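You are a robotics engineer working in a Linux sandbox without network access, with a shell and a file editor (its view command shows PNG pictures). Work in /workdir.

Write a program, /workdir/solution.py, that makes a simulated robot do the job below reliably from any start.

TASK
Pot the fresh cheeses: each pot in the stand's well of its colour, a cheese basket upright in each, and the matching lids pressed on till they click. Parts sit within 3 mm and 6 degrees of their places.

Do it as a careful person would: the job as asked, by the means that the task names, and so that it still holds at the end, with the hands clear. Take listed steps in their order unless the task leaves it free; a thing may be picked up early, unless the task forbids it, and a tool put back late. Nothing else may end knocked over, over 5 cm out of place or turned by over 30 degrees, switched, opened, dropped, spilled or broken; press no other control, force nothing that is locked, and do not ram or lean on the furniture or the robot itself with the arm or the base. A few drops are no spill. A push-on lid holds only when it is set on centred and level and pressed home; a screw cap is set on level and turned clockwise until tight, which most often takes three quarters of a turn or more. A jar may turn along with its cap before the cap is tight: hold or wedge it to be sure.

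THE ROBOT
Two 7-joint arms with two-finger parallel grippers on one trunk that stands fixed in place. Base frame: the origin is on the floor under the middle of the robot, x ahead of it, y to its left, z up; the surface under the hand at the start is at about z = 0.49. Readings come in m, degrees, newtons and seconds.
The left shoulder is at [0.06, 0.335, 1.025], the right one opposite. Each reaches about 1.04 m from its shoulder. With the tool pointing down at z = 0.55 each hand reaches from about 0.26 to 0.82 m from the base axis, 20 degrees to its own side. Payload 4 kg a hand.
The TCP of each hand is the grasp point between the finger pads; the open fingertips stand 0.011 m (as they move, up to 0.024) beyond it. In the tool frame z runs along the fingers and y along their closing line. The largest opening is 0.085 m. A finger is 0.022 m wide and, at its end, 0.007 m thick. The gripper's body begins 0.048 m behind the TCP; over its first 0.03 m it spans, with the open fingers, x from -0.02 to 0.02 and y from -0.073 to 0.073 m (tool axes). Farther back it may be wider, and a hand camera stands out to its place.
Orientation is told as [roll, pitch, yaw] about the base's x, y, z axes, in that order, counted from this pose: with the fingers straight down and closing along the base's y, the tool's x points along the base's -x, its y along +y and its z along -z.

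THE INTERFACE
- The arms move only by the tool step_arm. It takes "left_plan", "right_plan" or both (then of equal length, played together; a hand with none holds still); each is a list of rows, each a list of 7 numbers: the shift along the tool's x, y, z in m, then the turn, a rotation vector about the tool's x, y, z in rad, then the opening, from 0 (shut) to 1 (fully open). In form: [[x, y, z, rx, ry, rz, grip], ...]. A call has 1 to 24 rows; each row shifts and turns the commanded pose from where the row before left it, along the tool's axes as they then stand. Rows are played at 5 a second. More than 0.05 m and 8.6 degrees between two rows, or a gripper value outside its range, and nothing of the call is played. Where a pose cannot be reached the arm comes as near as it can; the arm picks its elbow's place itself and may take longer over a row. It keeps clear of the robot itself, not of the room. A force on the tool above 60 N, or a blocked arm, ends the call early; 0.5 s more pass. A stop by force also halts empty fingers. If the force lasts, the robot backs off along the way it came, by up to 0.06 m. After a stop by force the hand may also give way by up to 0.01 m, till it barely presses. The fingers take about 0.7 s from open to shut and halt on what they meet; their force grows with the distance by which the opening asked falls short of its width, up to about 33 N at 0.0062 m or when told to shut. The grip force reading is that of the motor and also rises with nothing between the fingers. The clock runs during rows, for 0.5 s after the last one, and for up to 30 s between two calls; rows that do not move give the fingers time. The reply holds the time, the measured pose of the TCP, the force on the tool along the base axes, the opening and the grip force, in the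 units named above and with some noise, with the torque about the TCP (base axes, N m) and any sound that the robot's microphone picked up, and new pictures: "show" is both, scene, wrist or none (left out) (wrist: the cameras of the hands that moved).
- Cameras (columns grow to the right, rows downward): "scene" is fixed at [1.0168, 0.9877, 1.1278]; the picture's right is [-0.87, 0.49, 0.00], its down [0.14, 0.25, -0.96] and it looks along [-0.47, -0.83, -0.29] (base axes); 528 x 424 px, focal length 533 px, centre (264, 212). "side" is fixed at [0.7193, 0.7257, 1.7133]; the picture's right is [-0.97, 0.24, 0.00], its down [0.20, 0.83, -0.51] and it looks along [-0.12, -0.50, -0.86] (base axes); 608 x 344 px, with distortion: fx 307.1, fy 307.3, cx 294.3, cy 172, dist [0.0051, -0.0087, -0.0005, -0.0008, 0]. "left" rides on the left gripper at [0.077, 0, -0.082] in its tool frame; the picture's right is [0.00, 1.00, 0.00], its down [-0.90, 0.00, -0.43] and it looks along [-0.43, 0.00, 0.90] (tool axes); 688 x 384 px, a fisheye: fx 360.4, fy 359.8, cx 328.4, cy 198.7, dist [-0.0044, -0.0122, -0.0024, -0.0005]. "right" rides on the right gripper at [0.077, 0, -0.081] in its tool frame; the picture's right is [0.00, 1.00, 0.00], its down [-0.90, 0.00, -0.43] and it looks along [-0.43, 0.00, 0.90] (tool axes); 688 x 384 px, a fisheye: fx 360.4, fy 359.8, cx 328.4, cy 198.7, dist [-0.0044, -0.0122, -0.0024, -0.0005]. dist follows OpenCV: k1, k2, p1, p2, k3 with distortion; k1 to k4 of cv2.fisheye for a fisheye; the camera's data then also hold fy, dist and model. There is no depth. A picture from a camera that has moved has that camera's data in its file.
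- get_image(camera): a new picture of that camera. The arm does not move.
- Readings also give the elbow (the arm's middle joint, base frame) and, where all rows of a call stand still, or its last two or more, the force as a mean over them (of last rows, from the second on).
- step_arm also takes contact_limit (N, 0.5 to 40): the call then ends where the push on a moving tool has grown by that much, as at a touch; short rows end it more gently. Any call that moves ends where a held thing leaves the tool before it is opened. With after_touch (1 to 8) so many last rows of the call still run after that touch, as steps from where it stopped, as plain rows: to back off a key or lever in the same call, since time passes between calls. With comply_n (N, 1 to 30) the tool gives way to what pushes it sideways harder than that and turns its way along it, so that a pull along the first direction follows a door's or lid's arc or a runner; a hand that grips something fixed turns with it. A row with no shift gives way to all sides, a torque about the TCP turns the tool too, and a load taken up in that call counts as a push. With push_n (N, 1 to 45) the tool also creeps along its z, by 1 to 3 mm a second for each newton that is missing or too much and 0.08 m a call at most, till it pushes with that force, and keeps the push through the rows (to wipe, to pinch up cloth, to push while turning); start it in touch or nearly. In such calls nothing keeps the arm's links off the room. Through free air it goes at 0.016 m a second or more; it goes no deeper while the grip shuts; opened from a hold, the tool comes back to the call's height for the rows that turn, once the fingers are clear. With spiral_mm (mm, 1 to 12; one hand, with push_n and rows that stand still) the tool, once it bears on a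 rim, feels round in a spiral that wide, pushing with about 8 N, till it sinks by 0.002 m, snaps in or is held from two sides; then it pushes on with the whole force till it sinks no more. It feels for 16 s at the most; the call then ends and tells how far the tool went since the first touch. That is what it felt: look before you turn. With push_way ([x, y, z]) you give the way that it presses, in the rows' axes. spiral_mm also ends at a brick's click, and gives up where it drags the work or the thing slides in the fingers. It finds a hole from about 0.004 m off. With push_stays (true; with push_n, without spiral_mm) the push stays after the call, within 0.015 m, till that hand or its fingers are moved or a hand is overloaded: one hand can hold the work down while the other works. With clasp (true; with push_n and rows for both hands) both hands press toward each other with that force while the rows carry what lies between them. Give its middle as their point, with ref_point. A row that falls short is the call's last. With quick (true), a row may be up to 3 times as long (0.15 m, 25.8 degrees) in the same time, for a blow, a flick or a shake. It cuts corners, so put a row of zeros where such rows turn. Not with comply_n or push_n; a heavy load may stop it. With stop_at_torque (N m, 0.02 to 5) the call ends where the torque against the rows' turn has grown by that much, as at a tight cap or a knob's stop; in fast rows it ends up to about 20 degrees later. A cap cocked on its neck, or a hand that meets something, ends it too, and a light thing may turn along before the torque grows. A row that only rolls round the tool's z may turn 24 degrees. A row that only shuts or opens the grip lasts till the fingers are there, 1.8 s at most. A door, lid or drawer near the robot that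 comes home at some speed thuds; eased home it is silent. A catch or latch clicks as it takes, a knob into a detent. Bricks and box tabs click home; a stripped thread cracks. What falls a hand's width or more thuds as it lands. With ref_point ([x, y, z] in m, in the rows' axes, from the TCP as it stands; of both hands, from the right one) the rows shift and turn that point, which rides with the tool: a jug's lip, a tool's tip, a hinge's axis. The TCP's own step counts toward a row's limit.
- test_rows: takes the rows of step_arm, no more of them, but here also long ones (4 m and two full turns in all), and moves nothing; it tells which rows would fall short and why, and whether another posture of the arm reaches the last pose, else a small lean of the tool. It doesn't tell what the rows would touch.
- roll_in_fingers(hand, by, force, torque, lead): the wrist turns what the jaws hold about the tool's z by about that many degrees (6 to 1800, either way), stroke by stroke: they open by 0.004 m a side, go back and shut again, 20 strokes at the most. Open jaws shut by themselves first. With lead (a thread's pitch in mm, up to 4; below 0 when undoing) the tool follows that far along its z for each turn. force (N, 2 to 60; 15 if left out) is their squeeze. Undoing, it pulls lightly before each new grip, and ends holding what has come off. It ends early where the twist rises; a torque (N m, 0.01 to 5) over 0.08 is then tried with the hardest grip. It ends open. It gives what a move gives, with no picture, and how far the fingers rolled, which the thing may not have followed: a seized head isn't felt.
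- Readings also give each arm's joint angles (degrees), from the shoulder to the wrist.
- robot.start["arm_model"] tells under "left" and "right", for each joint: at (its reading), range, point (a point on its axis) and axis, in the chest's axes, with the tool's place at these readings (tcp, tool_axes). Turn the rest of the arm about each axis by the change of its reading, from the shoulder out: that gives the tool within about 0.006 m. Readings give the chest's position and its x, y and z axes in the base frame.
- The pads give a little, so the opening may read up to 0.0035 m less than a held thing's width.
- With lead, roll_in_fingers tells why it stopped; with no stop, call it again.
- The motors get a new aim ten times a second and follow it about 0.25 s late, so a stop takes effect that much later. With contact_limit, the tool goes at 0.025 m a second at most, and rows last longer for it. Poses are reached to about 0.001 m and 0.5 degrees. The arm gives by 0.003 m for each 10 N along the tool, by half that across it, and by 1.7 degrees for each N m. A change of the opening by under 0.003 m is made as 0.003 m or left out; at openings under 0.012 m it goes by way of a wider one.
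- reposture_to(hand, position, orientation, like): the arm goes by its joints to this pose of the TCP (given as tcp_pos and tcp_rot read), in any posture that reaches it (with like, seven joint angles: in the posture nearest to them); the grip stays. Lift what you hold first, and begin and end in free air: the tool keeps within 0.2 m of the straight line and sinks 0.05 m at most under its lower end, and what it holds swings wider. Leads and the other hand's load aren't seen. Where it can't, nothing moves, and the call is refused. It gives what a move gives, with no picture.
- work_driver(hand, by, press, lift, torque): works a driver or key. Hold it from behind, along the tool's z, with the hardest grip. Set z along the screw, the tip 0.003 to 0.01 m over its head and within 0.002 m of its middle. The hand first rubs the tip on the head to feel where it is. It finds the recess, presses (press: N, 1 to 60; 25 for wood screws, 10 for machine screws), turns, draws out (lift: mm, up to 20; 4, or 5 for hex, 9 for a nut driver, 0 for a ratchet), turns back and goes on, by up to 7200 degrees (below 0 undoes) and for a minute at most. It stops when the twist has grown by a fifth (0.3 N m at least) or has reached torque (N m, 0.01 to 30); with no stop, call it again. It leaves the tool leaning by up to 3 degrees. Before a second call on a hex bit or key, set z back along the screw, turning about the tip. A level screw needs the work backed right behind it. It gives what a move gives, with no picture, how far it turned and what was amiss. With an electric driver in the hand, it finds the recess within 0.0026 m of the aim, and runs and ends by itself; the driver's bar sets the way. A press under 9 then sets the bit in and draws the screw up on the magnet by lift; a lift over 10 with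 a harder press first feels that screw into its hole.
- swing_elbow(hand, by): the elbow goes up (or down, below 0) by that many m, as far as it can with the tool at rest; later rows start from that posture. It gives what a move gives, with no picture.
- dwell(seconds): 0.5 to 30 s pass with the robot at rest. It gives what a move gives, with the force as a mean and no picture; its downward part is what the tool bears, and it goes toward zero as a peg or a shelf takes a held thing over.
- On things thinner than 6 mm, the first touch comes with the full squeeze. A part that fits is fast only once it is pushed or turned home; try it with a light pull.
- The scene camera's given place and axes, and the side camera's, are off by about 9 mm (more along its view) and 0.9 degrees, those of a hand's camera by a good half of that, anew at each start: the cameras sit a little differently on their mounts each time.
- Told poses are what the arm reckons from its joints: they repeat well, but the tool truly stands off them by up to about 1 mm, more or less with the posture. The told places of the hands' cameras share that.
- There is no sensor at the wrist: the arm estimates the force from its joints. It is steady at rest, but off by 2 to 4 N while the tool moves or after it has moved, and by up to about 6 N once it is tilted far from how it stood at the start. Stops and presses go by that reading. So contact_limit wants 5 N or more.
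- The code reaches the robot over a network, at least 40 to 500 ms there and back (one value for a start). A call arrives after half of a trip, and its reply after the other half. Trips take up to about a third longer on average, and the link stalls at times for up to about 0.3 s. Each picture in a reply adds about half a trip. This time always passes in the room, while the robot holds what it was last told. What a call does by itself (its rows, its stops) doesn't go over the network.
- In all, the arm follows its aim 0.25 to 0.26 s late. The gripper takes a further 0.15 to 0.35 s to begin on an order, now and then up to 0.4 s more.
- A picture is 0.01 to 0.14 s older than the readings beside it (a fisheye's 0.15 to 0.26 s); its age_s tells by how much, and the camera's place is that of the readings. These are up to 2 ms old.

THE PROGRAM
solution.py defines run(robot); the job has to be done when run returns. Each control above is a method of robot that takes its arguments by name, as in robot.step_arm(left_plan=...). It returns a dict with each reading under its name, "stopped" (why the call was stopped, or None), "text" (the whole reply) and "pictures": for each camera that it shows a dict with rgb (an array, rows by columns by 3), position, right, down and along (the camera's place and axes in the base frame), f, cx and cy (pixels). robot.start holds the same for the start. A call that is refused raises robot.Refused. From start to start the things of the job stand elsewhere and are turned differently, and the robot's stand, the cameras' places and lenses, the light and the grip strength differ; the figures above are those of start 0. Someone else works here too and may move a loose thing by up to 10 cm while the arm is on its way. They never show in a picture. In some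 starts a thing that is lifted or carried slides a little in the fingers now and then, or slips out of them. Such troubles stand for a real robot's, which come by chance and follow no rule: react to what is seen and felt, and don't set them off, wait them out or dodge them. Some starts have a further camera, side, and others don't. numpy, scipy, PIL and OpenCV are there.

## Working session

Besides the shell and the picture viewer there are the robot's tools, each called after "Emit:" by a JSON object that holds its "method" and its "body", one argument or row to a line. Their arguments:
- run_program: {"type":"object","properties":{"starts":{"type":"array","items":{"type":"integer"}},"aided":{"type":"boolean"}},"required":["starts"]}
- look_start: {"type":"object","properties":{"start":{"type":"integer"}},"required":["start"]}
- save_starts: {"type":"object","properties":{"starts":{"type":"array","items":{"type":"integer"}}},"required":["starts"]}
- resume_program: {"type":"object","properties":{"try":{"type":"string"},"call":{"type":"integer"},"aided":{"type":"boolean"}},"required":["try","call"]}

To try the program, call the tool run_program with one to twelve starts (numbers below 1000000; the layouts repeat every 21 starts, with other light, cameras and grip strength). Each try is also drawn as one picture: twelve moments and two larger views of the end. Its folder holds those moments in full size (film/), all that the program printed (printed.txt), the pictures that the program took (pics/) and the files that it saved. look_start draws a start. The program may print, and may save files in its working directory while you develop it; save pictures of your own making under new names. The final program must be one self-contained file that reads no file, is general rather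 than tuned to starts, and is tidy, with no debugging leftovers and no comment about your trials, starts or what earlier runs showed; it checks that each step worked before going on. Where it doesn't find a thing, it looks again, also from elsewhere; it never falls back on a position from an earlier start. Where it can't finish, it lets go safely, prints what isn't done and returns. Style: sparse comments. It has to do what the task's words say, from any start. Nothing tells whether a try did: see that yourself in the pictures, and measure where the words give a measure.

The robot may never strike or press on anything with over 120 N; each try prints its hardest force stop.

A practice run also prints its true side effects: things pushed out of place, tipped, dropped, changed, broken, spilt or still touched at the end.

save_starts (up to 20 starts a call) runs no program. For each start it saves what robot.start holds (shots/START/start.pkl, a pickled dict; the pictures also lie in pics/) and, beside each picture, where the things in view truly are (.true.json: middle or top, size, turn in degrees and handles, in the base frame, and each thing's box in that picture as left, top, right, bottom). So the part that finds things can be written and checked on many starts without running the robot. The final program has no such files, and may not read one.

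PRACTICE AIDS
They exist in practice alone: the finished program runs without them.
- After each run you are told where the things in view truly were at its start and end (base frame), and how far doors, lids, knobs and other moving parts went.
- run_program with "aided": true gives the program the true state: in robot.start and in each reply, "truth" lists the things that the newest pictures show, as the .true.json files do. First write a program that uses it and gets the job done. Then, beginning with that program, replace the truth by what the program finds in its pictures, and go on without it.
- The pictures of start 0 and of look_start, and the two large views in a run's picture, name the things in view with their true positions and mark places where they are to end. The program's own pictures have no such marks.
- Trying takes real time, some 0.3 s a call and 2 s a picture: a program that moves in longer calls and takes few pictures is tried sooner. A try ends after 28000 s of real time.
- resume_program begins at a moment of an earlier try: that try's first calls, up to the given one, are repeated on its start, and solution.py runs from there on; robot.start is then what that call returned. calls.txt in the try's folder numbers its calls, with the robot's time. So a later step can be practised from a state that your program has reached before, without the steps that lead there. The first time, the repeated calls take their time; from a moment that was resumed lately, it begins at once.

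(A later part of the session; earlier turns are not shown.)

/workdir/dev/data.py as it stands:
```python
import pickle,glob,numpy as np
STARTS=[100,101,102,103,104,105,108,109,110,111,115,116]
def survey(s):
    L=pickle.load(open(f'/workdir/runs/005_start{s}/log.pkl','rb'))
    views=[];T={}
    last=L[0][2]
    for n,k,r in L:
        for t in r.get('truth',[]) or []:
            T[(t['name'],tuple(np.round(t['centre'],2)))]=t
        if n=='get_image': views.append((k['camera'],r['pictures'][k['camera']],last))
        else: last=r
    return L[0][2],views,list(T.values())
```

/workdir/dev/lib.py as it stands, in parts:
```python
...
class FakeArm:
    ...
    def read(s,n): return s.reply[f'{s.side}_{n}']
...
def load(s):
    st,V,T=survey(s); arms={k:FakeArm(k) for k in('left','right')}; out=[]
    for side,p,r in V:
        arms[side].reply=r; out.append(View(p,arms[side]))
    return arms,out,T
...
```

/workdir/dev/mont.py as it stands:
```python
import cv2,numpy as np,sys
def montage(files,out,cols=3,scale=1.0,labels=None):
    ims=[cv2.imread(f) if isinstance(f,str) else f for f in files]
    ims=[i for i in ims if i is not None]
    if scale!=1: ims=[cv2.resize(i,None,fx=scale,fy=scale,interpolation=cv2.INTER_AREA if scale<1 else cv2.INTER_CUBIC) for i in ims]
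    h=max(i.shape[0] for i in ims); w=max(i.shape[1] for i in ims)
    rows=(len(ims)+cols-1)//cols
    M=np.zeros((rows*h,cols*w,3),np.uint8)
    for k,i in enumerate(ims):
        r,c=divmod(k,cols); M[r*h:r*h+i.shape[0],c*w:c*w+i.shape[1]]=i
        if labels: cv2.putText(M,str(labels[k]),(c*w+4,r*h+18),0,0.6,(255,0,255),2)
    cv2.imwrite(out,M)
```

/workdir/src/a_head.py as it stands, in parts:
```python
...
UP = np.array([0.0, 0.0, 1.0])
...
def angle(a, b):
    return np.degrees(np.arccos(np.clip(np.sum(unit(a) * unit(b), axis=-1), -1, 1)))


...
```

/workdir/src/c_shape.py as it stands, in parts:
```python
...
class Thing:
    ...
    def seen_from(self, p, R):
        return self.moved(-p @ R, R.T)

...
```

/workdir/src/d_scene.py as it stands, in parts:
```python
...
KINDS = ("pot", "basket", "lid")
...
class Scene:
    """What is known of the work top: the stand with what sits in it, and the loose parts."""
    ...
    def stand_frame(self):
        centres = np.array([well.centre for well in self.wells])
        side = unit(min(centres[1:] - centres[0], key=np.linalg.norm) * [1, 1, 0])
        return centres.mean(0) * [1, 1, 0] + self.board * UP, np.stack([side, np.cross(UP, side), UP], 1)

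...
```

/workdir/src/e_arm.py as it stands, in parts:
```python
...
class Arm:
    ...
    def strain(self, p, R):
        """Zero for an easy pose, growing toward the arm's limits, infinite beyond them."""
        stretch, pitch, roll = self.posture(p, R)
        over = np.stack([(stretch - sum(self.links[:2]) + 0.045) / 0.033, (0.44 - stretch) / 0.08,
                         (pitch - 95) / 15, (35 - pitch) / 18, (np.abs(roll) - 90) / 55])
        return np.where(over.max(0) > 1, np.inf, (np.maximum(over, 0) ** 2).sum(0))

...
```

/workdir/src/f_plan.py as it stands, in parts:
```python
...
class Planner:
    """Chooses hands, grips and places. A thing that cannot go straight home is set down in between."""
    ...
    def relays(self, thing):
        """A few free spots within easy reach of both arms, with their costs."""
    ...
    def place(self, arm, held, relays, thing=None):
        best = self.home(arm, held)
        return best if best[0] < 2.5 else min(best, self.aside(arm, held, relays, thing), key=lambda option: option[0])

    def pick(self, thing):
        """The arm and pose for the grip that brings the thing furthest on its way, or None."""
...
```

```bash
cd /workdir && cat src/g_job.py dev/tail.py dev/build.py dev/lib.py dev/t2.py
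```

```text
class Job:
    def __init__(self, robot):
        self.arms = self.left, self.right = Arm(robot, "left"), Arm(robot, "right")
        self.scene = self.planner = None
        self.clicked = set()

    def use(self, arm):
        for other in self.arms:
            if other is not arm:
                other.park()
        return arm

    def find_stand(self):
        """Scan from the height at which the hands start till the stand's wells show."""
        for arm, x, y in ((self.left, 0.6, 0.18), (self.left, 0.55, 0.3), (self.left, 0.7, 0.1), (self.left, 0.6, 0.5),
                          (self.right, 0.6, -0.05), (self.right, 0.6, -0.25)):
            views = self.use(arm).observe(np.array([x, y, arm.floor - 0.2]), 0.33)
            wells = find_wells(views, arm.floor - np.arange(0.08, 0.42, 0.01))
            if wells:
                return arm, wells
        raise Trouble("the stand is nowhere to be seen")

    def calibrate(self):
        """Measure the stand, both camera mounts and all the parts together."""
        first, wells = self.find_stand()
        scene = self.scene = Scene(wells)
        self.planner = Planner(scene, self.arms)
        views = []
        for arm in sorted(self.arms, key=lambda arm: arm is not first):
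            self.use(arm).floor = scene.board + 0.125
            target = scene.stand_frame()[0] + [0, 0 if arm is first else 0.13 * arm.outward, 0.02]
            for distance, facing, slant in ((0.29, 180, 33), (0.23, 120, 0), (0.28, 50, 30)):
                views += arm.observe(target, distance, facing * arm.outward, slant)
            own = [view for view in views if view.arm is arm]
            if arm is first:
                fit([[well] for well in wells], own, COARSE + FINE, LEVEL, arms=[arm])
                scene.square_up()
            fit([wells], own, FINE if arm is first else COARSE + FINE, LEVEL * (arm is first), arms=[arm])
            views += self.sweep(arm)
        scene.detect(views)
        fit([wells] + [[thing] for thing in scene.loose], views, FINE, LEVEL, scene.everything(), self.arms)
        for thing in scene.loose:
            fit([[thing]], views, FINE, FREE, scene.everything())
            scene.settle(thing, views)
        scene.chart(views)
        for arm in self.arms:
            arm.floor = scene.board + 0.11
        note('calibrated', [arm.mount for arm in self.arms], scene.board)

    def sweep(self, arm, spread=1.0):
        """Pictures from above of the arm's half of the work top."""
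        middle = self.scene.stand_frame()[0]
        corners = ((0.13, 0.12), (0.13, 0.36), (-0.11, 0.36), (-0.11, 0.12))
        self.use(arm)
        return [view for x, y in corners for view in arm.observe(middle + spread * np.array([x, y * arm.outward, 0]), 0.36)]

    def inspect(self, arm, place):
        """Look over a place from three sides and bring the scene up to date."""
        place = np.array([*place[:2], self.scene.board + 0.02])
        views = []
        for facing, slant in ((180, 25), (140, 0), (90, 25)):
            views += arm.observe(place, 0.3, facing * arm.outward, slant)
        for view in views if arm.held else ():
            view.hide(arm.held.moved(*view.tool))
        self.scene.update(views)

    def in_fingers(self, view, held):
        """Where this view shows the thing that is about so in the hand, and how surely."""
        p, R = view.tool
        thing = held.moved(p, R)
        freedom = np.kron(np.eye(2), R) @ np.diag([0.01, 0.001, 0.01, 0.02, 0.2, 0])
        others = [other for other in self.scene.wells + self.scene.seated]
        fit([[thing]], [view], COARSE[2:] + FINE, freedom, others)
        return thing.seen_from(p, R), thing.match([view], others)[0]

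    def pick(self, arm, thing, p, R):
        scene, width = self.scene, WIDTH[thing.kind]
        held = thing.seen_from(p, R)
        self.use(arm).width = width + 0.02
        arm.travel(self.planner.standoff(arm, p, R), R)
        view = arm.look()
        if not scene.confirm(thing, view):
            raise Trouble(f"the {thing} is not where it was")
        R = turn(swing(R @ held.axis, thing.axis)) @ R
        p = thing.centre - R @ held.centre
        arm.move([(p - 0.075 * R[:, 2], R), (p - 0.05 * R[:, 2], R)])
        if not arm.feel(p, R):
            raise Trouble(f"the hand met something on its way to the {thing}")
        held = thing.seen_from(*arm.pose())
        seen, score = self.in_fingers(arm.look(), held)
        note('around', thing, held.centre, held.axis, seen.centre - held.centre, seen.axis - held.axis, score)
        if score < 0.4 or np.linalg.norm(seen.centre - held.centre) > 0.006:
            raise Trouble(f"the {thing} is not between the fingers")
        arm.grip(width - 0.0065)
        if abs(arm.read("grip_width") - width) > 0.004:
            raise Trouble(f"the fingers did not close on the {thing}")
        scene.loose.remove(thing)
        self.bias = seen.centre - held.centre, seen.axis - held.axis
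        arm.held = Thing(held.kind, held.colour, held.centre * [1, 0, 1], unit(held.axis * [1, 0, 1]))
        arm.move([(p + 0.015 * UP, R), (arm.lifted(p - 0.06 * R[:, 2], R, arm.held), R)])

    def check_load(self, arm, view):
        """See how the thing sits in the fingers now; tells whether it has stayed as it was."""
        held = arm.held
        if arm.read("grip_width") < WIDTH[held.kind] - 0.005:
            raise Trouble(f"the {held} slipped out of the fingers")
        expected = Thing(held.kind, held.colour, held.centre + self.bias[0], unit(held.axis + self.bias[1]))
        seen, score = self.in_fingers(view, expected)
        shift, tilt = (seen.centre - expected.centre) * [1, 0, 1], (seen.axis - expected.axis) * [1, 0, 1]
        note('load', held, shift, tilt, score)
        if np.linalg.norm(shift) < 0.0015 and np.linalg.norm(tilt) < 0.04:
            return True
        arm.held = Thing(held.kind, held.colour, held.centre + shift, unit(held.axis + tilt))
        return False

    def put(self, arm):
        """Set the held thing down: in its place if the arm can, else in between."""
        scene, planner = self.scene, self.planner
        for _ in range(6):
            cost, p, R, goal = planner.place(arm, arm.held, planner.relays(None))
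            if goal is None:
                break
            home = min(scene.wells, key=lambda well: np.linalg.norm((well.centre - goal.centre)[:2]))
            home = home if np.linalg.norm((home.centre - goal.centre)[:2]) < 0.01 else None
            note('put', goal, goal.centre, goal.axis, cost, home)
            arm.travel(planner.hover(arm, p, R, arm.held), R)
            view = arm.look()
            if not self.check_load(arm, view):
                continue
            view.hide(arm.held.moved(*view.tool))
            if home:
                before = home.centre
                if not scene.follow_stand([view]):
                    self.inspect(arm, goal.centre)
                    continue
                p, goal.centre = p + home.centre - before, goal.centre + home.centre - before
            if self.lower(arm, p, R, ENTRY[goal.kind] if home else 0.004):
                return self.let_go(arm, goal, home)
            planner.failed.append((arm.side, p, R))
        raise Trouble(f"the {arm.held} could not be set down")

    def lower(self, arm, p, R, entry):
        """Bring the held thing down the last way by feel; lifts it again if it meets something too soon."""
        above = p + (entry + 0.008) * UP
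        arm.move([(np.array([*p[:2], max(arm.aim[0][2], above[2])]), R), (above, R)])
        error = (p + R @ arm.held.centre - arm.held.moved(*arm.pose()).centre) * [1, 1, 0]
        arm.heard = ""
        arm.follow([(above + error, R)])
        arm.feel(p + error - 0.0015 * UP, R)
        short = arm.pose()[0][2] - p[2]
        note('lowered', error, short, arm.read("ft_force"), arm.reply["stopped"], arm.heard)
        if short < (0.006 if arm.held.kind == "basket" else 0.003):
            return True
        arm.move([(above, R)])
        return False

    def let_go(self, arm, goal, home):
        scene, (p, R) = self.scene, arm.aim
        arm.grip(WIDTH[goal.kind] + 0.016)
        arm.held = None
        (scene.seated if home else scene.loose).append(goal)
        arm.move([(p - 0.04 * R[:, 2], R), (self.planner.standoff(arm, p, R), R)])
        view = arm.look()
        if home:
            scene.follow_stand([view])
            guess, others = goal.copy(), [other for other in scene.everything() if other is not goal]
            fit([[guess]], [view], FINE, RESTING, others)
            score, count = guess.match([view], others)
            note('seated', goal, guess.centre - goal.centre, score, count)
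            if score < 0.3 or np.linalg.norm(guess.centre - goal.centre) > 0.003:
                scene.seated.remove(goal)
                raise Trouble(f"the {goal} does not sit right")
        elif not scene.confirm(goal, view):
            raise Trouble(f"the {goal} did not stay where it was put")
        if home and goal.kind == "lid" and "snap" in arm.heard:
            self.clicked.add(goal.colour)

    def press(self, lid):
        """Push on the lid's middle with the shut fingertips, harder each time, till it clicks."""
        options, top = [], lid.point(lid.shape.height)
        for arm, lean in itertools.product(self.arms, (0, 0.15, 0.3, 0.45)):
            R = turn(swing(-UP, unit(lean * unit((top - arm.shoulder) * [1, 1, 0]) - UP))) @ TWISTS @ DOWN
            p = top - fingertip(0) * R[:, :, 2] + 0.011 * lean * UP
            cost = arm.strain(p, R) + arm.strain(self.planner.standoff(arm, p, R), R) + 6 * lean + 0.3 * (R @ GAZE)[:, 0]
            options.append((cost.min(), arm, p[cost.argmin()], R[cost.argmin()]))
        cost, arm, p, R = min(options, key=lambda option: option[0])
        if cost == np.inf:
            raise Trouble(f"the {lid} is out of reach")
        self.use(arm).travel(self.planner.standoff(arm, p, R), R)
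        before = lid.centre
        if not self.scene.follow_stand([arm.look()]):
            raise Trouble("the stand is not where it was")
        p = p + lid.centre - before
        arm.width, arm.heard = 0.0, ""
        arm.move([(p + 0.04 * UP, R)])
        arm.grip(0.0)
        arm.move([(p + 0.008 * UP, R)])
        arm.feel(p - 0.002 * UP, R)
        for force in (20, 32, 45):
            if "snap" not in arm.heard:
                arm.play(np.zeros((8, 6)), push_n=force, push_way=list(map(float, -UP @ R)))
                note('press', lid, force, arm.pose()[0] - p, arm.read("ft_force"), arm.heard, arm.reply["stopped"])
        arm.aim = arm.pose()
        arm.move([(p + 0.05 * UP, R)])
        if "snap" not in arm.heard:
            raise Trouble(f"the {lid} did not click")
        self.clicked.add(lid.colour)

    def recover(self, arm, place):
        """Free the hand, rise clear and look over the place where things went wrong."""
        if arm.held and arm.read("grip_width") > WIDTH[arm.held.kind] - 0.005:
            self.put(arm)
        arm.held = None
        arm.aim = p, R = arm.pose()
        arm.grip(min(arm.read("grip_width") + 0.02, OPENING))
        arm.move([(arm.lifted(p - 0.05 * R[:, 2], R), R)])
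        arm.width = OPENING
        self.inspect(arm, place)

    def stage(self, kind):
        """Bring every thing of this kind to its place."""
        scene, tries, searches = self.scene, collections.Counter(), 0
        for _ in range(40):
            lids = [part for part in scene.seated if part.kind == "lid" and part.colour not in self.clicked and tries[part.colour, 0] < 3]
            wanted = {goal.colour for goal in scene.goals(kind)}
            things = [thing for thing in scene.loose if thing.kind == kind and thing.colour in wanted and tries[thing.colour] < 8 + 12 * (kind == "basket")]
            things.sort(key=lambda thing: np.linalg.norm(thing.centre - scene.stand_frame()[0]))
            arm, place = self.left, scene.stand_frame()[0]
            try:
                if lids:
                    tries[lids[0].colour, 0] += 1
                    self.press(lids[0])
                    continue
                thing, plan = next(((thing, plan) for thing in things if (plan := self.planner.pick(thing))), (None, None))
                if plan:
                    tries[thing.colour] += 1
                    arm, place = plan[0], thing.centre
                    self.pick(arm, thing, *plan[1:])
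                    self.put(arm)
                elif wanted and searches < 3:
                    searches += 1
                    scene.update([view for arm in self.arms for view in self.sweep(arm, 0.7 + 0.25 * searches)])
                else:
                    return
            except Trouble as trouble:
                note('TROUBLE', trouble)
                self.recover(arm, place)

    def undone(self):
        scene = self.scene
        left = [f"no {kind} at the {well.colour} well" for well in scene.wells for kind in KINDS[len(scene.stack(well)):]]
        return left + [f"the {part} has not clicked" for part in scene.seated if part.kind == "lid" and part.colour not in self.clicked]


def run(robot):
    job = Job(robot)
    job.calibrate()
    for kind in KINDS:
        job.stage(kind)
    for arm in job.arms:
        arm.park()
    print("Not done: " + "; ".join(job.undone()) if job.undone() else "All four cheeses are potted.")


import pickle, time, traceback
np.set_printoptions(linewidth=220, precision=4, suppress=True)
_log = open('notes.txt', 'w'); _R = []
def note(*a):
    f = lambda x: '%.4f' % x if isinstance(x, (float, np.floating)) else str(x)
    print('[%d %.0f]' % (len(_R[0].log) - 1, _R[0].t) if _R else '', *map(f, a), file=_log, flush=True)
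class Rec:
    def __init__(s, robot):
        s._r = robot; s.start = robot.start; s.Refused = robot.Refused; s.log = [('start', {}, robot.start)]; s.t0 = time.time(); s.t = 0
    def __getattr__(s, n):
        f = getattr(s._r, n)
        def g(**k):
            r = f(**k); s.t = r.get('time_s', s.t)
            q = dict(r); q['pictures'] = {c: {**p, 'rgb': cv2.imencode('.png', p['rgb'])[1]} for c, p in r.get('pictures', {}).items()}
            s.log.append((n, k, q))
            x = [l for l in r.get('text', '').split('\n') if n != 'get_image' and l and not l.startswith(('left_', 'right_', 'chest', 'time_s', 'left joints', 'right joints', 'taken'))]
            if x or r.get('stopped'): note('   reply', r.get('stopped'), x)
            return r
        return g
_run = run
def run(robot):
    r = Rec(robot); _R.append(r)
    try: _run(r)
    except Exception:
        note(traceback.format_exc()); print('CRASH', traceback.format_exc().strip().split('\n')[-1])
    pickle.dump(r.log, open('log.pkl', 'wb')); note('real', round(time.time() - r.t0), 'cpu', round(time.process_time()))
import glob,sys,re
src=''.join(open(f).read() for f in sorted(glob.glob('/workdir/src/*.py')))
if 'final' in sys.argv: src=re.sub(r'(?m)^ *note\(.*\n','',src)
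else: src+=open('/workdir/dev/tail.py').read()
compile(src,'solution.py','exec'); open('/workdir/solution.py','w').write(src); print(len(src.splitlines()),'lines')
import sys,glob,pickle,types,numpy as np,cv2
sys.path.insert(0,'/workdir/dev')
np.set_printoptions(linewidth=220,precision=3,suppress=True)
for f in sorted(glob.glob('/workdir/src/*.py')): exec(compile(open(f).read(),f,'exec'))
from data import *
from mont import montage
class FakeArm:
    def __init__(s,side): s.side=side; s.mount=np.zeros(6); s.grey=np.float32([.31,.32,.335])
    def read(s,n): return s.reply[f'{s.side}_{n}']
    def pose(s): return np.array(s.read("tcp_pos")), Rotation.from_euler("xyz", s.read("tcp_rot"), degrees=True).as_matrix() @ DOWN
def load(s):
    st,V,T=survey(s); arms={k:FakeArm(k) for k in('left','right')}; out=[]
    for side,p,r in V:
        arms[side].reply=r; out.append(View(p,arms[side]))
    return arms,out,T
PAL=dict(red=(0,0,255),yellow=(0,255,255),green=(0,200,0),blue=(255,80,0),white=(255,255,255),board=(70,70,70),wood=(60,100,140))
def labels(v):
    im=sum(v.layers[k][...,None]/255*np.array(c) for k,c in PAL.items())
    im=np.uint8(np.clip(im,0,255)); im[v.free==0]=v.rgb[...,::-1][v.free==0]//2+np.uint8([60,0,60]); return im
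def true_things(T):
    out=[]
    st=[t for t in T if t['name']=='pot stand'][0]
    Rz=turn(UP*np.radians(st['yaw']+90)); c=np.array(st['centre']); c[2]=0.805
    for col,(dx,dy) in dict(blue=(-1,-1),red=(-1,1),yellow=(1,-1),green=(1,1)).items():
        out.append(Thing('well',col,c+Rz@[dx*0.046,dy*0.048,0]))
    for t in T:
        n=t['name']
        if 'basket' in n: out.append(Thing('basket','white',t['centre']))
        elif n.endswith('lid'): out.append(Thing('lid',n.split()[0],t['centre']))
        elif n.endswith('pot'): out.append(Thing('pot',n.split()[0],t['centre']))
        else: continue
        out[-1].truth=t
    return out
def draw(v,things,reach=None,others=(),scale=1):
    im=cv2.resize(v.rgb[...,::-1].copy(),None,fx=scale,fy=scale,interpolation=cv2.INTER_CUBIC)
    P=lambda X:np.int32(np.round(((v.project(X)+.5)*scale-.5)))
    for t in things:
        if angle(t.centre-v.place,v.axes[:,2])>58: continue
        X,o,_=t.contour(v,others)
        for u in P(X): cv2.circle(im,tuple(map(int,u)),1,(255,0,255),-1)
        if reach:
            X,o,g,m=t.edges(v,reach,others)
            for u,k in zip(P(X+o*g[:,None]),m):
                if k>0.15: cv2.circle(im,tuple(map(int,u)),1,(255,255,0) if k>.4 else (0,0,0),-1)
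    return im
VERB=False
def note(*a):
    if VERB: print(*[('%.4f'%x if isinstance(x,(float,np.floating)) else x) for x in a])
exec(open('/workdir/dev/lib.py').read())
import time
class RB: pass
ims=[]
for s in (list(map(int,sys.argv[1:])) or STARTS):
    arms,V,T=load(s); rb=RB(); rb.start=survey(s)[0]
    L,R=V[7:],V[:7]
    wells=find_wells([V[9]],np.arange(0.7,0.92,0.01))
    fit([[w] for w in wells],L[:3],COARSE+FINE,LEVEL,arms=[arms['left']])
    sc=Scene(wells); sc.square_up(); fit([wells],L[:3],FINE,LEVEL,arms=[arms['left']])
    fit([wells],R,COARSE+FINE,RESTING*0,arms=[arms['right']])
    for v in V: v.settle()
    sc.detect(V); sc.chart(V)
    ims.append(cv2.resize(np.uint8(np.dstack([sc.ground*7000,np.clip(sc.room*2500,0,255),sc.ground*7000]))[::-1,::-1],None,fx=1.4,fy=1.4))
    pickle.dump((sc.wells,sc.loose,sc.ground,sc.room,rb.start['arm_model']),open(f'/workdir/dev/sc{s}.pkl','wb'))
montage(ims,'v/a.png',4)
```

```bash
cd /workdir && cat dev/data.py && cat > dev/t3.py <<'E'
exec(open('/workdir/dev/lib.py').read())
import time
class RB: pass
for s in (list(map(int,sys.argv[1:])) or STARTS):
    wells,loose,ground,room,_=pickle.load(open(f'/workdir/dev/sc{s}.pkl','rb'))
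    rb=RB(); rb.start=survey(s)[0]
    arms=[Arm(rb,'left'),Arm(rb,'right')]
    sc=Scene(wells); sc.loose=loose; sc.ground=ground; sc.room=room
    for a in arms: a.floor=sc.board+0.11
    pl=Planner(sc,arms); t0=time.time(); out=[]
    for kind in KINDS:
        for it in range(20):
            things=sorted([t for t in sc.loose if t.kind==kind],key=lambda t:np.linalg.norm(t.centre-sc.stand_frame()[0]))
            if not things: break
            t1=time.time()
            thing,plan=next(((t,p) for t in things if (p:=pl.pick(t))),(None,None))
            if not plan: out.append(f'NOPLAN {[(str(t),t.centre,t.axis) for t in things]}'); break
            arm,p,R=plan; held=thing.seen_from(p,R); sc.loose.remove(thing)
            cost,p2,R2,goal=pl.place(arm,held,pl.relays(None))
            home=min(np.linalg.norm((w.centre-goal.centre)[:2]) for w in wells)<0.01
            (sc.seated if home else sc.loose).append(goal)
            out.append(f"{str(thing):11s} {thing.centre[:2]} tilt {angle(thing.axis,UP):3.0f} {arm.side[0]} skew {angle(held.axis,-UP):3.0f} lean {angle(R[:,2],-UP):3.0f} strain {arm.strain(p,R):.1f} -> {'HOME' if home else goal.centre} tilt {angle(goal.axis,UP):3.0f} lean {angle(R2[:,2],-UP):3.0f} cost {cost:.1f} t {time.time()-t1:.1f}")
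    print('==',s,s%21,len(out),'moves',round(time.time()-t0,1))
    for o in out:
        if len(sys.argv)>1 or 'NOPLAN' in o: print(o)
E
python3 dev/t3.py
```

```text
import pickle,glob,numpy as np
STARTS=[100,101,102,103,104,105,108,109,110,111,115,116]
def survey(s):
    L=pickle.load(open(f'/workdir/runs/005_start{s}/log.pkl','rb'))
    views=[];T={}
    last=L[0][2]
    for n,k,r in L:
        for t in r.get('truth',[]) or []:
            T[(t['name'],tuple(np.round(t['centre'],2)))]=t
        if n=='get_image': views.append((k['camera'],r['pictures'][k['camera']],last))
        else: last=r
    return L[0][2],views,list(T.values())
== 100 16 12 moves 0.9
== 101 17 14 moves 0.9
== 102 18 14 moves 1.1
== 103 19 14 moves 1.0
== 104 20 14 moves 1.1
== 105 0 14 moves 1.1
== 108 3 13 moves 0.9
== 109 4 15 moves 1.1
== 110 5 13 moves 0.8
== 111 6 15 moves 1.1
== 115 10 16 moves 1.1
== 116 11 14 moves 1.0
```

```bash
cd /workdir && python3 dev/t3.py 100 115 109 111 103 | cut -c1-150; python3 dev/build.py
```

```text
== 100 16 12 moves 0.9
green pot   [0.66  0.025] tilt   0 l skew  10 lean  10 strain 0.0 -> HOME tilt   0 lean  10 cost 0.2 t 0.1
yellow pot  [0.659 0.335] tilt   0 l skew   0 lean   0 strain 0.0 -> HOME tilt   0 lean   0 cost 0.0 t 0.1
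red pot     [0.544 0.334] tilt   0 l skew   0 lean   0 strain 0.0 -> HOME tilt   0 lean   0 cost 0.0 t 0.0
blue pot    [ 0.551 -0.234] tilt   0 r skew   0 lean   0 strain 0.0 -> HOME tilt   0 lean   0 cost 0.1 t 0.1
basket      [0.648 0.408] tilt   0 l skew   0 lean   0 strain 0.0 -> HOME tilt   0 lean   0 cost 0.0 t 0.1
basket      [0.664 0.503] tilt   0 l skew   0 lean   0 strain 0.0 -> HOME tilt   0 lean   0 cost 0.0 t 0.1
basket      [ 0.74  -0.173] tilt   0 r skew  20 lean  20 strain 0.0 -> HOME tilt   0 lean  20 cost 0.8 t 0.1
basket      [ 0.471 -0.185] tilt   0 l skew  10 lean  10 strain 0.0 -> HOME tilt   0 lean  10 cost 0.2 t 0.1
yellow lid  [ 0.523 -0.064] tilt   0 l skew   0 lean   0 strain 0.0 -> HOME tilt   0 lean   0 cost 0.0 t 0.1
green lid   [0.507 0.424] tilt   0 l skew   0 lean   0 strain 0.0 -> HOME tilt   0 lean   0 cost 0.0 t 0.1
red lid     [ 0.733 -0.083] tilt   0 r skew  10 lean  10 strain 0.0 -> HOME tilt   0 lean  10 cost 0.9 t 0.1
blue lid    [0.747 0.479] tilt   0 l skew  10 lean  10 strain 0.0 -> HOME tilt   0 lean  10 cost 0.2 t 0.1
== 115 10 16 moves 1.2
green pot   [0.769 0.173] tilt  25 l skew  45 lean  20 strain 0.0 -> [0.62  0.    0.809] tilt   0 lean  45 cost 4.6 t 0.1
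blue pot    [0.529 0.042] tilt   0 l skew   0 lean   0 strain 0.0 -> HOME tilt   0 lean   0 cost 0.0 t 0.1
red pot     [0.403 0.332] tilt  86 r skew  30 lean  56 strain 0.0 -> [ 0.38  -0.04   0.795] tilt   0 lean  30 cost 3.0 t 0.1
green pot   [0.62 0.  ] tilt   0 l skew   0 lean   0 strain 0.0 -> HOME tilt   0 lean   0 cost 0.0 t 0.1
yellow pot  [0.635 0.507] tilt   0 l skew   0 lean   0 strain 0.0 -> HOME tilt   0 lean   0 cost 0.0 t 0.1
red pot     [ 0.38 -0.04] tilt   0 l skew   0 lean   0 strain 0.0 -> HOME tilt   0 lean   0 cost 0.0 t 0.1
basket      [0.521 0.491] tilt   0 l skew   0 lean   0 strain 0.0 -> HOME tilt   0 lean   0 cost 0.0 t 0.0
basket      [0.812 0.424] tilt  90 l skew 105 lean  16 strain 0.0 -> [0.62  0.02  0.806] tilt  90 lean  15 cost 7.5 t 0.0
basket      [0.62 0.02] tilt  90 r skew  60 lean  30 strain 0.0 -> [0.54  0.04  0.813] tilt   0 lean  60 cost 3.8 t 0.1
basket      [0.54 0.04] tilt   0 l skew   0 lean   0 strain 0.0 -> HOME tilt   0 lean   0 cost 0.0 t 0.1
basket      [ 0.73  -0.047] tilt   0 r skew  20 lean  20 strain 0.0 -> HOME tilt   0 lean  20 cost 0.8 t 0.1
basket      [ 0.547 -0.082] tilt   0 l skew   0 lean   0 strain 0.0 -> HOME tilt   0 lean   0 cost 0.0 t 0.1
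green lid   [0.54  0.558] tilt   0 l skew   0 lean   0 strain 0.0 -> HOME tilt   0 lean   0 cost 0.0 t 0.1
red lid     [ 0.728 -0.125] tilt   0 r skew  20 lean  20 strain 0.0 -> HOME tilt   0 lean  20 cost 0.9 t 0.2
blue lid    [0.69  0.602] tilt   0 l skew  10 lean  10 strain 0.0 -> HOME tilt   0 lean  10 cost 0.2 t 0.1
yellow lid  [ 0.525 -0.169] tilt  17 l skew  20 lean  13 strain 0.0 -> HOME tilt   0 lean  20 cost 0.8 t 0.2
== 109 4 15 moves 1.2
blue pot    [0.546 0.024] tilt   0 l skew   0 lean   0 strain 0.0 -> HOME tilt   0 lean   0 cost 0.0 t 0.1
green pot   [0.77  0.138] tilt  25 l skew  45 lean  25 strain 0.0 -> [0.6  0.   0.81] tilt   0 lean  45 cost 4.5 t 0.1
green pot   [0.6 0. ] tilt   0 l skew   0 lean   0 strain 0.0 -> HOME tilt   0 lean   0 cost 0.0 t 0.1
yellow pot  [0.656 0.39 ] tilt   0 l skew   0 lean   0 strain 0.0 -> HOME tilt   0 lean   0 cost 0.0 t 0.1
red pot     [0.484 0.399] tilt   0 l skew   0 lean   0 strain 0.0 -> HOME tilt   0 lean   0 cost 0.0 t 0.0
basket      [0.809 0.279] tilt  91 l skew 105 lean  15 strain 0.0 -> [0.6   0.    0.807] tilt  90 lean  15 cost 8.3 t 0.0
basket      [0.6 0. ] tilt  90 r skew  60 lean  30 strain 0.0 -> [ 0.52  -0.02   0.814] tilt   0 lean  60 cost 4.2 t 0.1
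basket      [ 0.52 -0.02] tilt   0 l skew   0 lean   0 strain 0.0 -> HOME tilt   0 lean   0 cost 0.0 t 0.1
basket      [ 0.613 -0.086] tilt   0 l skew  10 lean  10 strain 0.0 -> HOME tilt   0 lean  10 cost 0.2 t 0.1
basket      [ 0.513 -0.118] tilt   0 l skew   0 lean   0 strain 0.0 -> HOME tilt   0 lean   0 cost 0.0 t 0.1
basket      [0.706 0.493] tilt   0 l skew  10 lean  10 strain 0.0 -> HOME tilt   0 lean  10 cost 0.2 t 0.0
green lid   [0.499 0.5  ] tilt   0 l skew   0 lean   0 strain 0.0 -> HOME tilt   0 lean   0 cost 0.0 t 0.1
blue lid    [0.609 0.546] tilt   0 l skew   0 lean   0 strain 0.0 -> HOME tilt   0 lean   0 cost 0.0 t 0.1
red lid     [ 0.686 -0.185] tilt   0 r skew  10 lean  10 strain 0.0 -> HOME tilt   0 lean  10 cost 0.2 t 0.1
yellow lid  [ 0.516 -0.227] tilt  14 r skew  20 lean   7 strain 0.0 -> HOME tilt   0 lean  20 cost 0.8 t 0.2
== 111 6 15 moves 1.1
yellow pot  [0.77  0.275] tilt  25 l skew  45 lean  32 strain 0.3 -> [0.38  0.02  0.792] tilt   0 lean  45 cost 3.4 t 0.1
blue pot    [0.534 0.045] tilt   0 l skew   0 lean   0 strain 0.0 -> HOME tilt   0 lean   0 cost 0.0 t 0.1
green pot   [0.796 0.144] tilt  87 l skew 105 lean  19 strain 0.0 -> [0.52  0.04  0.809] tilt  86 lean  19 cost 8.0 t 0.1
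red pot     [0.43  0.326] tilt  24 r skew  20 lean  43 strain 0.0 -> HOME tilt   0 lean  20 cost 0.9 t 0.1
green pot   [0.52 0.04] tilt  86 r skew  60 lean  26 strain 0.0 -> [0.52  0.04  0.806] tilt   0 lean  60 cost 3.8 t 0.1
green pot   [0.52 0.04] tilt   0 l skew   0 lean   0 strain 0.0 -> HOME tilt   0 lean   0 cost 0.0 t 0.1
yellow pot  [0.38 0.02] tilt   0 l skew   0 lean   0 strain 0.0 -> HOME tilt   0 lean   0 cost 0.0 t 0.1
basket      [0.682 0.455] tilt   0 l skew   0 lean   0 strain 0.0 -> HOME tilt   0 lean   0 cost 0.0 t 0.1
basket      [0.546 0.469] tilt   0 l skew   0 lean   0 strain 0.0 -> HOME tilt   0 lean   0 cost 0.0 t 0.0
basket      [ 0.627 -0.027] tilt   0 l skew  10 lean  10 strain 0.0 -> HOME tilt   0 lean  10 cost 0.2 t 0.1
basket      [ 0.528 -0.19 ] tilt   0 l skew  10 lean  10 strain 0.0 -> HOME tilt   0 lean  10 cost 0.2 t 0.1
green lid   [0.509 0.547] tilt   0 l skew   0 lean   0 strain 0.0 -> HOME tilt   0 lean   0 cost 0.0 t 0.1
yellow lid  [ 0.515 -0.091] tilt   0 l skew   0 lean   0 strain 0.0 -> HOME tilt   0 lean   0 cost 0.0 t 0.1
red lid     [ 0.724 -0.108] tilt   0 r skew  20 lean  20 strain 0.0 -> HOME tilt   0 lean  20 cost 0.9 t 0.2
blue lid    [0.615 0.592] tilt   0 l skew   0 lean   0 strain 0.0 -> HOME tilt   0 lean   0 cost 0.0 t 0.1
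== 103 19 14 moves 0.9
yellow pot  [0.674 0.425] tilt   0 l skew   0 lean   0 strain 0.0 -> HOME tilt   0 lean   0 cost 0.0 t 0.1
blue pot    [0.595 0.124] tilt   0 l skew   0 lean   0 strain 0.0 -> HOME tilt   0 lean   0 cost 0.0 t 0.1
green pot   [0.732 0.126] tilt   0 l skew  10 lean  10 strain 0.0 -> HOME tilt   0 lean  10 cost 0.2 t 0.1
red pot     [0.518 0.48 ] tilt   0 l skew   0 lean   0 strain 0.0 -> HOME tilt   0 lean   0 cost 0.0 t 0.0
basket      [0.747 0.474] tilt   0 l skew  10 lean  10 strain 0.0 -> HOME tilt   0 lean  10 cost 0.2 t 0.1
basket      [0.643 0.046] tilt   0 l skew   0 lean   0 strain 0.0 -> HOME tilt   0 lean   0 cost 0.0 t 0.1
basket      [0.655 0.536] tilt   0 l skew   0 lean   0 strain 0.0 -> HOME tilt   0 lean   0 cost 0.0 t 0.0
basket      [ 0.863 -0.029] tilt  90 l skew 135 lean  45 strain 0.0 -> [0.62  0.    0.804] tilt  90 lean  45 cost 9.3 t 0.0
basket      [0.62 0.  ] tilt  90 r skew  60 lean  30 strain 0.0 -> [0.56  0.04  0.811] tilt   0 lean  60 cost 3.5 t 0.1
basket      [0.56 0.04] tilt   0 l skew   0 lean   0 strain 0.0 -> HOME tilt   0 lean   0 cost 0.0 t 0.1
green lid   [0.553 0.59 ] tilt   0 l skew   0 lean   0 strain 0.0 -> HOME tilt   0 lean   0 cost 0.0 t 0.1
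red lid     [ 0.687 -0.092] tilt   0 l skew  20 lean  20 strain 0.0 -> HOME tilt   0 lean  20 cost 0.8 t 0.1
blue lid    [0.794 0.63 ] tilt   0 l skew  20 lean  20 strain 0.0 -> HOME tilt   0 lean  20 cost 0.8 t 0.0
yellow lid  [ 0.595 -0.112] tilt  19 l skew  20 lean  16 strain 0.0 -> HOME tilt   0 lean  20 cost 0.8 t 0.2
1153 lines
```

Emit:
{"method": "run_program", "body": {
  "starts": [16,10],
  "aided": true
}}

```text
start 16: the program ran to its end; ended at 302 s after 177 calls; force stops 0; side effects: cheese basket is still touched; picture: runs/006_start16/film.png
truly, at the start (base frame, m): pot stand middle [0.61, 0.18, 0.798], turned -90.0 degrees; red cheese pot middle [0.545, 0.335, 0.809], turned -90.0 degrees; cheese basket middle [0.666, 0.503, 0.813], turned 146.0 degrees; blue cheese pot middle [0.552, -0.234, 0.795], turned -85.0 degrees; cheese basket middle [0.471, -0.185, 0.813], turned -166.0 degrees; green cheese pot middle [0.66, 0.025, 0.809], turned -90.0 degrees; cheese basket middle [0.741, -0.173, 0.813], turned -6.0 degrees; yellow cheese pot middle [0.66, 0.335, 0.809], turned -90.0 degrees; cheese basket middle [0.65, 0.408, 0.813], turned 5.0 degrees; red pot lid middle [0.734, -0.084, 0.795], turned 24.0 degrees; blue pot lid middle [0.748, 0.48, 0.795], turned -104.0 degrees; green pot lid middle [0.508, 0.424, 0.795], turned 39.0 degrees; yellow pot lid middle [0.523, -0.064, 0.795], turned -160.0 degrees; black work board middle [0.6, 0.18, 0.777], turned -90.0 degrees
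truly, at the end (base frame, m): pot stand middle [0.61, 0.18, 0.798], turned -90.0 degrees; red cheese pot middle [0.564, 0.228, 0.823], turned 180.0 degrees; cheese basket middle [0.563, 0.228, 0.831], turned 71.0 degrees; blue cheese pot middle [0.564, 0.131, 0.823], turned 5.0 degrees; cheese basket middle [0.471, -0.185, 0.813], turned -166.0 degrees; green cheese pot middle [0.656, 0.228, 0.823], turned -90.0 degrees; cheese basket middle [0.634, 0.109, 0.93], turned 39.0 degrees; yellow cheese pot middle [0.656, 0.133, 0.823], turned 135.0 degrees; cheese basket middle [0.565, 0.132, 0.831], turned -84.0 degrees; red pot lid middle [0.734, -0.084, 0.795], turned 24.0 degrees; blue pot lid middle [0.748, 0.48, 0.795], turned -104.0 degrees; green pot lid middle [0.508, 0.424, 0.795], turned 39.0 degrees; yellow pot lid middle [0.523, -0.064, 0.795], turned -160.0 degrees; black work board middle [0.6, 0.18, 0.777], turned -90.0 degrees
CRASH <run_path>.Trouble: the basket could not be set down

start 10: the program ran to its end; ended at 163 s after 83 calls; force stops 0; side effects: none; picture: runs/006_start10/film.png
truly, at the start (base frame, m): pot stand middle [0.61, 0.23, 0.798], turned -90.0 degrees; red cheese pot middle [0.403, 0.332, 0.797], turned -80.0 degrees; cheese basket middle [0.522, 0.491, 0.813], turned -7.0 degrees; blue cheese pot middle [0.529, 0.042, 0.809], turned 167.0 degrees; cheese basket middle [0.547, -0.082, 0.813], turned 83.0 degrees; green cheese pot middle [0.77, 0.171, 0.803], turned 114.0 degrees; cheese basket middle [0.73, -0.048, 0.813], turned -87.0 degrees; yellow cheese pot middle [0.636, 0.507, 0.809], turned -65.0 degrees; cheese basket middle [0.813, 0.423, 0.792], turned 91.0 degrees; red pot lid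 middle [0.728, -0.125, 0.795], turned -158.0 degrees; blue pot lid middle [0.69, 0.603, 0.795], turned -53.0 degrees; green pot lid middle [0.54, 0.558, 0.795], turned 180.0 degrees; yellow pot lid middle [0.524, -0.17, 0.79], turned 10.0 degrees; black work board middle [0.6, 0.23, 0.777], turned -90.0 degrees
truly, at the end (base frame, m): pot stand middle [0.61, 0.23, 0.798], turned -90.0 degrees; red cheese pot middle [0.403, 0.332, 0.797], turned -80.0 degrees; cheese basket middle [0.522, 0.491, 0.813], turned -7.0 degrees; blue cheese pot middle [0.565, 0.182, 0.823], turned 77.0 degrees; cheese basket middle [0.547, -0.082, 0.813], turned 83.0 degrees; green cheese pot middle [0.381, -0.06, 0.795], turned 147.0 degrees; cheese basket middle [0.73, -0.048, 0.813], turned -87.0 degrees; yellow cheese pot middle [0.636, 0.507, 0.809], turned -65.0 degrees; cheese basket middle [0.813, 0.423, 0.792], turned 91.0 degrees; red pot lid middle [0.728, -0.125, 0.795], turned -158.0 degrees; blue pot lid middle [0.69, 0.603, 0.795], turned -53.0 degrees; green pot lid middle [0.54, 0.558, 0.795], turned 180.0 degrees; yellow pot lid middle [0.524, -0.17, 0.79], turned 10.0 degrees; black work board middle [0.6, 0.23, 0.777], turned -90.0 degrees
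CRASH <run_path>.Trouble: the right arm fell short
```

```bash
cd /workdir; cut -c1-260 runs/006_start16/notes.txt | grep -v ' try ' | head -120
```

```text
[33 62] calibrated [array([ 0.0028, -0.0007, -0.0004,  0.0095,  0.0016, -0.0119]), array([ 0.0025, -0.0015,  0.0053,  0.0075, -0.002 , -0.0127])] 0.7837
[33 62] pick yellow pot 0.0000
[37 91] confirm yellow pot [-0.0002  0.0009  0.    ] 0.9230 85
[40 95] around yellow pot [-0.0001  0.0002  0.0251] [-0.0035  0.0035 -1.    ] [ 0.0001 -0.0001 -0.0008] [ 0.0141 -0.      0.0001] 0.9324
[42 99] put yellow pot [0.6563 0.131  0.8227] [ 0. -0.  1.] 0.0001 yellow well
[44 104] load yellow pot [-0.0002  0.      0.0007] [-0.0022  0.     -0.    ] 0.8484
[44 104] stand [-0.0002  0.0002  0.    ] [0.8369 0.807  0.7916 0.3782] [112.  38. 112.  11.]
[47 108] lowered [ 0.0008 -0.0002 -0.    ] 0.0005 [0.2, 0.4, 3.0] None 
[50 111] stand [ 0.0003 -0.0005  0.    ] [0.8375 0.8824 0.6909 0.7659] [112.  72.  39. 106.]
[50 111] seated yellow pot [0.0003 0.0006 0.    ] 0.8841 54
[50 111] pick green pot 0.2184
[52 114] confirm green pot [-0.0002  0.0001  0.    ] 0.8772 82
[55 118] around green pot [-0.0021 -0.      0.0256] [ 0.1771 -0.0017 -0.9842] [ 0.0005  0.0002 -0.0011] [0.0126 0.001  0.0024] 0.8943
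[57 122] put green pot [0.6564 0.2267 0.8227] [ 0. -0.  1.] 0.2165 green well
[59 124] load green pot [-0.0003 -0.      0.0007] [ 0.0007 -0.      0.0001] 0.8097
[59 124] stand [-0.0003  0.0002  0.    ] [0.8002 0.8379 0.6112 0.632 ] [108. 112.  32.  87.]
[62 128] lowered [ 0.0004 -0.0006 -0.    ] 0.0005 [-0.9, 0.4, 2.6] None 
[65 131] stand [-0.0003  0.0002  0.    ] [0.8108 0.8587 0.7287 0.8913] [112. 109.  36.  39.]
[65 131] seated green pot [0.0002 0.0001 0.    ] 0.8774 52
[65 131] pick red pot 0.0000
[67 136] confirm red pot [ 0.0001 -0.      0.    ] 0.9192 85
[70 140] around red pot [0.0006 0.0007 0.025 ] [ 0.0035  0.0017 -1.    ] [ 0.0001 -0.0004 -0.0008] [ 0.0119 -0.0009  0.0001] 0.8951
[72 144] put red pot [0.5639 0.2272 0.8227] [ 0. -0.  1.] 0.0001 red well
[74 147] load red pot [-0.0003  0.      0.0009] [-0.0016  0.     -0.    ] 0.9010
[74 147] stand [ 0.0004 -0.0001  0.    ] [0.4224 0.8605 0.6358 0.78  ] [  9. 112.  16.  37.]
[77 152] lowered [ 0.0002 -0.0014 -0.    ] 0.0002 [-0.3, -0.3, 2.0] None 
[80 154] stand [-0.0002 -0.0005  0.    ] [0.7689 0.6704 0.6736 0.7169] [55. 39. 22. 39.]
[80 154] seated red pot [-0.0002 -0.0002  0.    ] 0.9026 52
[80 154] pick blue pot 0.1011
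[83 161] confirm blue pot [0.0005 0.0012 0.    ] 0.6749 85
[86 166] around blue pot [-0.0013  0.0017  0.0263] [ 0.0017 -0.0052 -1.    ] [ 0.0005 -0.     -0.0015] [ 0.0196 -0.0007  0.0002] 0.6829
[88 169] put blue pot [0.5639 0.1306 0.8227] [-0. -0.  1.] 0.1245 blue well
[90 172] load blue pot [ 0.0018 -0.     -0.0045] [0.0247 0.     0.0008] 0.7074
[90 172] put blue pot [0.5639 0.1306 0.8227] [-0. -0.  1.] 0.0703 blue well
[93 175] load blue pot [ 0.0002 -0.     -0.    ] [0.003  0.     0.0001] 0.7023
[93 175] stand [0.0014 0.0007 0.    ] [0.7885 0.7121 0.7098 0.    ] [112.  23.  23.   0.]
[96 180]    reply stopped in row 4 (right hand): the force on the tool changed by as much as was asked; the commanded pose now lies on the row's line, as far along as the tool got ["stopped in row 4 (right hand): the force on the tool changed by as much as was
[96 180] lowered [-0.0002 -0.     -0.    ] 0.0049 [-0.9, -0.9, 2.0] stopped in row 4 (right hand): the force on the tool changed by as much as was asked; the commanded pose now lies on the row's line, as far along as the tool got 
[97 181] put blue pot [0.5653 0.1313 0.8227] [-0. -0.  1.] 0.1105 blue well
[99 183] load blue pot [-0.0002 -0.      0.0002] [ 0.0217 -0.      0.0012] 0.7199
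[99 183] stand [ 0.0004 -0.0001  0.    ] [0.8284 0.8008 0.4575 0.6232] [112.  37.  12.  18.]
[102 188]    reply stopped in row 4 (right hand): the force on the tool changed by as much as was asked; the commanded pose now lies on the row's line, as far along as the tool got ["stopped in row 4 (right hand): the force on the tool changed by as much as wa
[102 188] lowered [ 0.0005 -0.0004 -0.    ] 0.0048 [-1.4, -0.8, 1.5] stopped in row 4 (right hand): the force on the tool changed by as much as was asked; the commanded pose now lies on the row's line, as far along as the tool got 
[103 189] put blue pot [0.5656 0.1311 0.8227] [-0. -0.  1.] 0.1506 blue well
[105 193] load blue pot [-0.0024 -0.      0.0043] [-0.0029  0.     -0.0001] 0.8655
[105 193] put blue pot [0.5656 0.1311 0.8227] [-0. -0.  1.] 0.1794 blue well
[107 195] load blue pot [ 0.0002 -0.     -0.0003] [-0.0007 -0.     -0.    ] 0.8531
[107 195] stand [-0.001 -0.     0.   ] [0.719  0.1675 0.7686 0.6952] [112.  12.  37.  17.]
[110 199] lowered [-0.0001  0.0002 -0.    ] -0.0000 [-0.6, 0.7, 4.3] None 
[113 202] stand [ 0.0004 -0.0002  0.    ] [0.4173 0.839  0.7122 0.7784] [39. 27. 39. 23.]
[113 202] seated blue pot [-0.0001  0.      0.    ] 0.6304 52
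[113 202] pick basket 0.0000
[116 211] confirm basket [-0.0002  0.0002  0.    ] 0.9398 82
[119 215] around basket [ 0.     -0.0008  0.0418] [ 0.0017  0.0087 -1.    ] [-0.0008 -0.      0.0009] [-0.0058 -0.0011 -0.    ] 0.9545
[121 218] put basket [0.5651 0.131  0.8307] [ 0. -0.  1.] 0.0000 blue well
[123 222] load basket [ 0.0005 -0.      0.0005] [ 0.0074  0.     -0.    ] 0.7181
[123 222] stand [-0.001  0.     0.   ] [0.8008 0.     0.677  0.6719] [41.  0. 37. 32.]
[126 228] lowered [ 0.0009  0.0003 -0.    ] 0.0011 [0.2, 0.0, 1.2] None 
[130 231] stand [ 0.0003 -0.0003  0.    ] [0.5631 0.7964 0.6319 0.6845] [41. 39. 39. 39.]
[130 231] seated basket [0.0003 0.0001 0.    ] 0.6973 37
[130 231] pick basket 0.0000
[132 235] confirm basket [-0.0003  0.0004  0.    ] 0.9438 82
[135 239] around basket [-0.0009  0.0003  0.0396] [-0.0035  0.0035 -1.    ] [-0.0008 -0.      0.0013] [-0.0054 -0.0014  0.    ] 0.9547
[137 243] put basket [0.5637 0.2267 0.8307] [ 0. -0.  1.] 0.0001 red well
[139 247] load basket [0. 0. 0.] [ 0.0058  0.     -0.    ] 0.9249
[139 247] stand [-0.0005  0.0004  0.    ] [0.6637 0.8567 0.     0.813 ] [18. 39.  0. 37.]
[142 252] lowered [-0.0011 -0.0001 -0.    ] 0.0001 [-0.3, 0.8, 4.2] None 
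[145 255] stand [ 0.0001 -0.0002  0.    ] [0.7903 0.6714 0.5613 0.7331] [26. 41. 22. 37.]
[145 255] seated basket [-0.0005  0.0005  0.    ] 0.8704 37
[145 255] pick basket 0.8264
[148 262] confirm basket [-0.     -0.0006  0.    ] 0.9294 48
[151 266] around basket [-0.0081  0.0003  0.0382] [ 0.342  -0.0033 -0.9397] [ 0.0003 -0.0004 -0.0002] [-0.0002 -0.0016 -0.0001] 0.9535
[153 270] put basket [0.656  0.1312 0.8307] [-0. -0.  1.] 0.8265 yellow well
[155 273] load basket [-0.0056  0.      0.0067] [-0.1133 -0.     -0.0338] 0.3588
[155 273] put basket [0.656  0.1312 0.8307] [-0. -0.  1.] 0.7883 yellow well
[157 275] load basket [ 0.0053  0.     -0.0062] [ 0.1132 -0.      0.0337] 0.8590
[157 275] put basket [0.656  0.1312 0.8307] [-0. -0.  1.] 0.8258 yellow well
[159 278] load basket [-0.0052  0.      0.0058] [-0.1035  0.     -0.0314] 0.3557
[159 278] put basket [0.656  0.1312 0.8307] [-0. -0.  1.] 0.6489 yellow well
[161 281] load basket [ 0.0055  0.     -0.0059] [ 0.1009 -0.      0.0305] 0.8587
[161 281] put basket [0.656  0.1312 0.8307] [-0. -0.  1.] 0.8129 yellow well
[163 283] load basket [-0.0056  0.      0.0064] [-0.1107 -0.     -0.0328] 0.3878
[163 283] put basket [0.656  0.1312 0.8307] [-0. -0.  1.] 0.7936 yellow well
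[165 286] load basket [ 0.0052  0.     -0.006 ] [ 0.1113 -0.      0.033 ] 0.8275
[165 286] TROUBLE the basket could not be set down
[165 286] put basket [0.656  0.1312 0.8307] [-0. -0.  1.] 0.8160 yellow well
[167 289] load basket [-0.0056  0.      0.0055] [-0.1116 -0.     -0.0331] 0.3748
[167 289] put basket [0.656  0.1312 0.8307] [-0. -0.  1.] 0.8141 yellow well
[169 291] load basket [ 0.0056  0.     -0.0059] [ 0.1094 -0.      0.0323] 0.8486
[169 291] put basket [0.656  0.1312 0.8307] [-0. -0.  1.] 0.8054 yellow well
[171 294] load basket [-0.0053  0.      0.0067] [-0.107  -0.     -0.0318] 0.3843
[171 294] put basket [0.656  0.1312 0.8307] [-0. -0.  1.] 0.7581 yellow well
[173 296] load basket [ 0.0054  0.     -0.0066] [ 0.1084 -0.      0.0323] 0.8441
[173 296] put basket [0.656  0.1312 0.8307] [-0. -0.  1.] 0.8123 yellow well
[175 299] load basket [-0.0052  0.      0.0054] [-0.1     0.     -0.0302] 0.3862
[175 299] put basket [0.656  0.1312 0.8307] [-0. -0.  1.] 0.6335 yellow well
[177 302] load basket [ 0.0052  0.     -0.0053] [ 0.1009 -0.      0.0306] 0.8398
[177 302] Traceback (most recent call last):
  File "solution.py", line 1102, in stage
    self.put(arm)
    ~~~~~~~~^^^^^
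  File "solution.py", line 1003, in put
    raise Trouble(f"the {arm.held} could not be set down")
<run_path>.Trouble: the basket could not be set down

During handling of the above exception, another exception occurred:

Traceback (most recent call last):
  File "solution.py", line 1150, in run
    try: _run(r)
         ~~~~^^^
  File "solution.py", line 1122, in run
    job.stage(kind)
    ~~~~~~~~~^^^^^^
  File "solution.py", line 1110, in stage
    self.recover(arm, place)
    ~~~~~~~~~~~~^^^^^^^^^^^^
  File "solution.py", line 1075, in recover
    self.put(arm)
    ~~~~~~~~^^^^^
```

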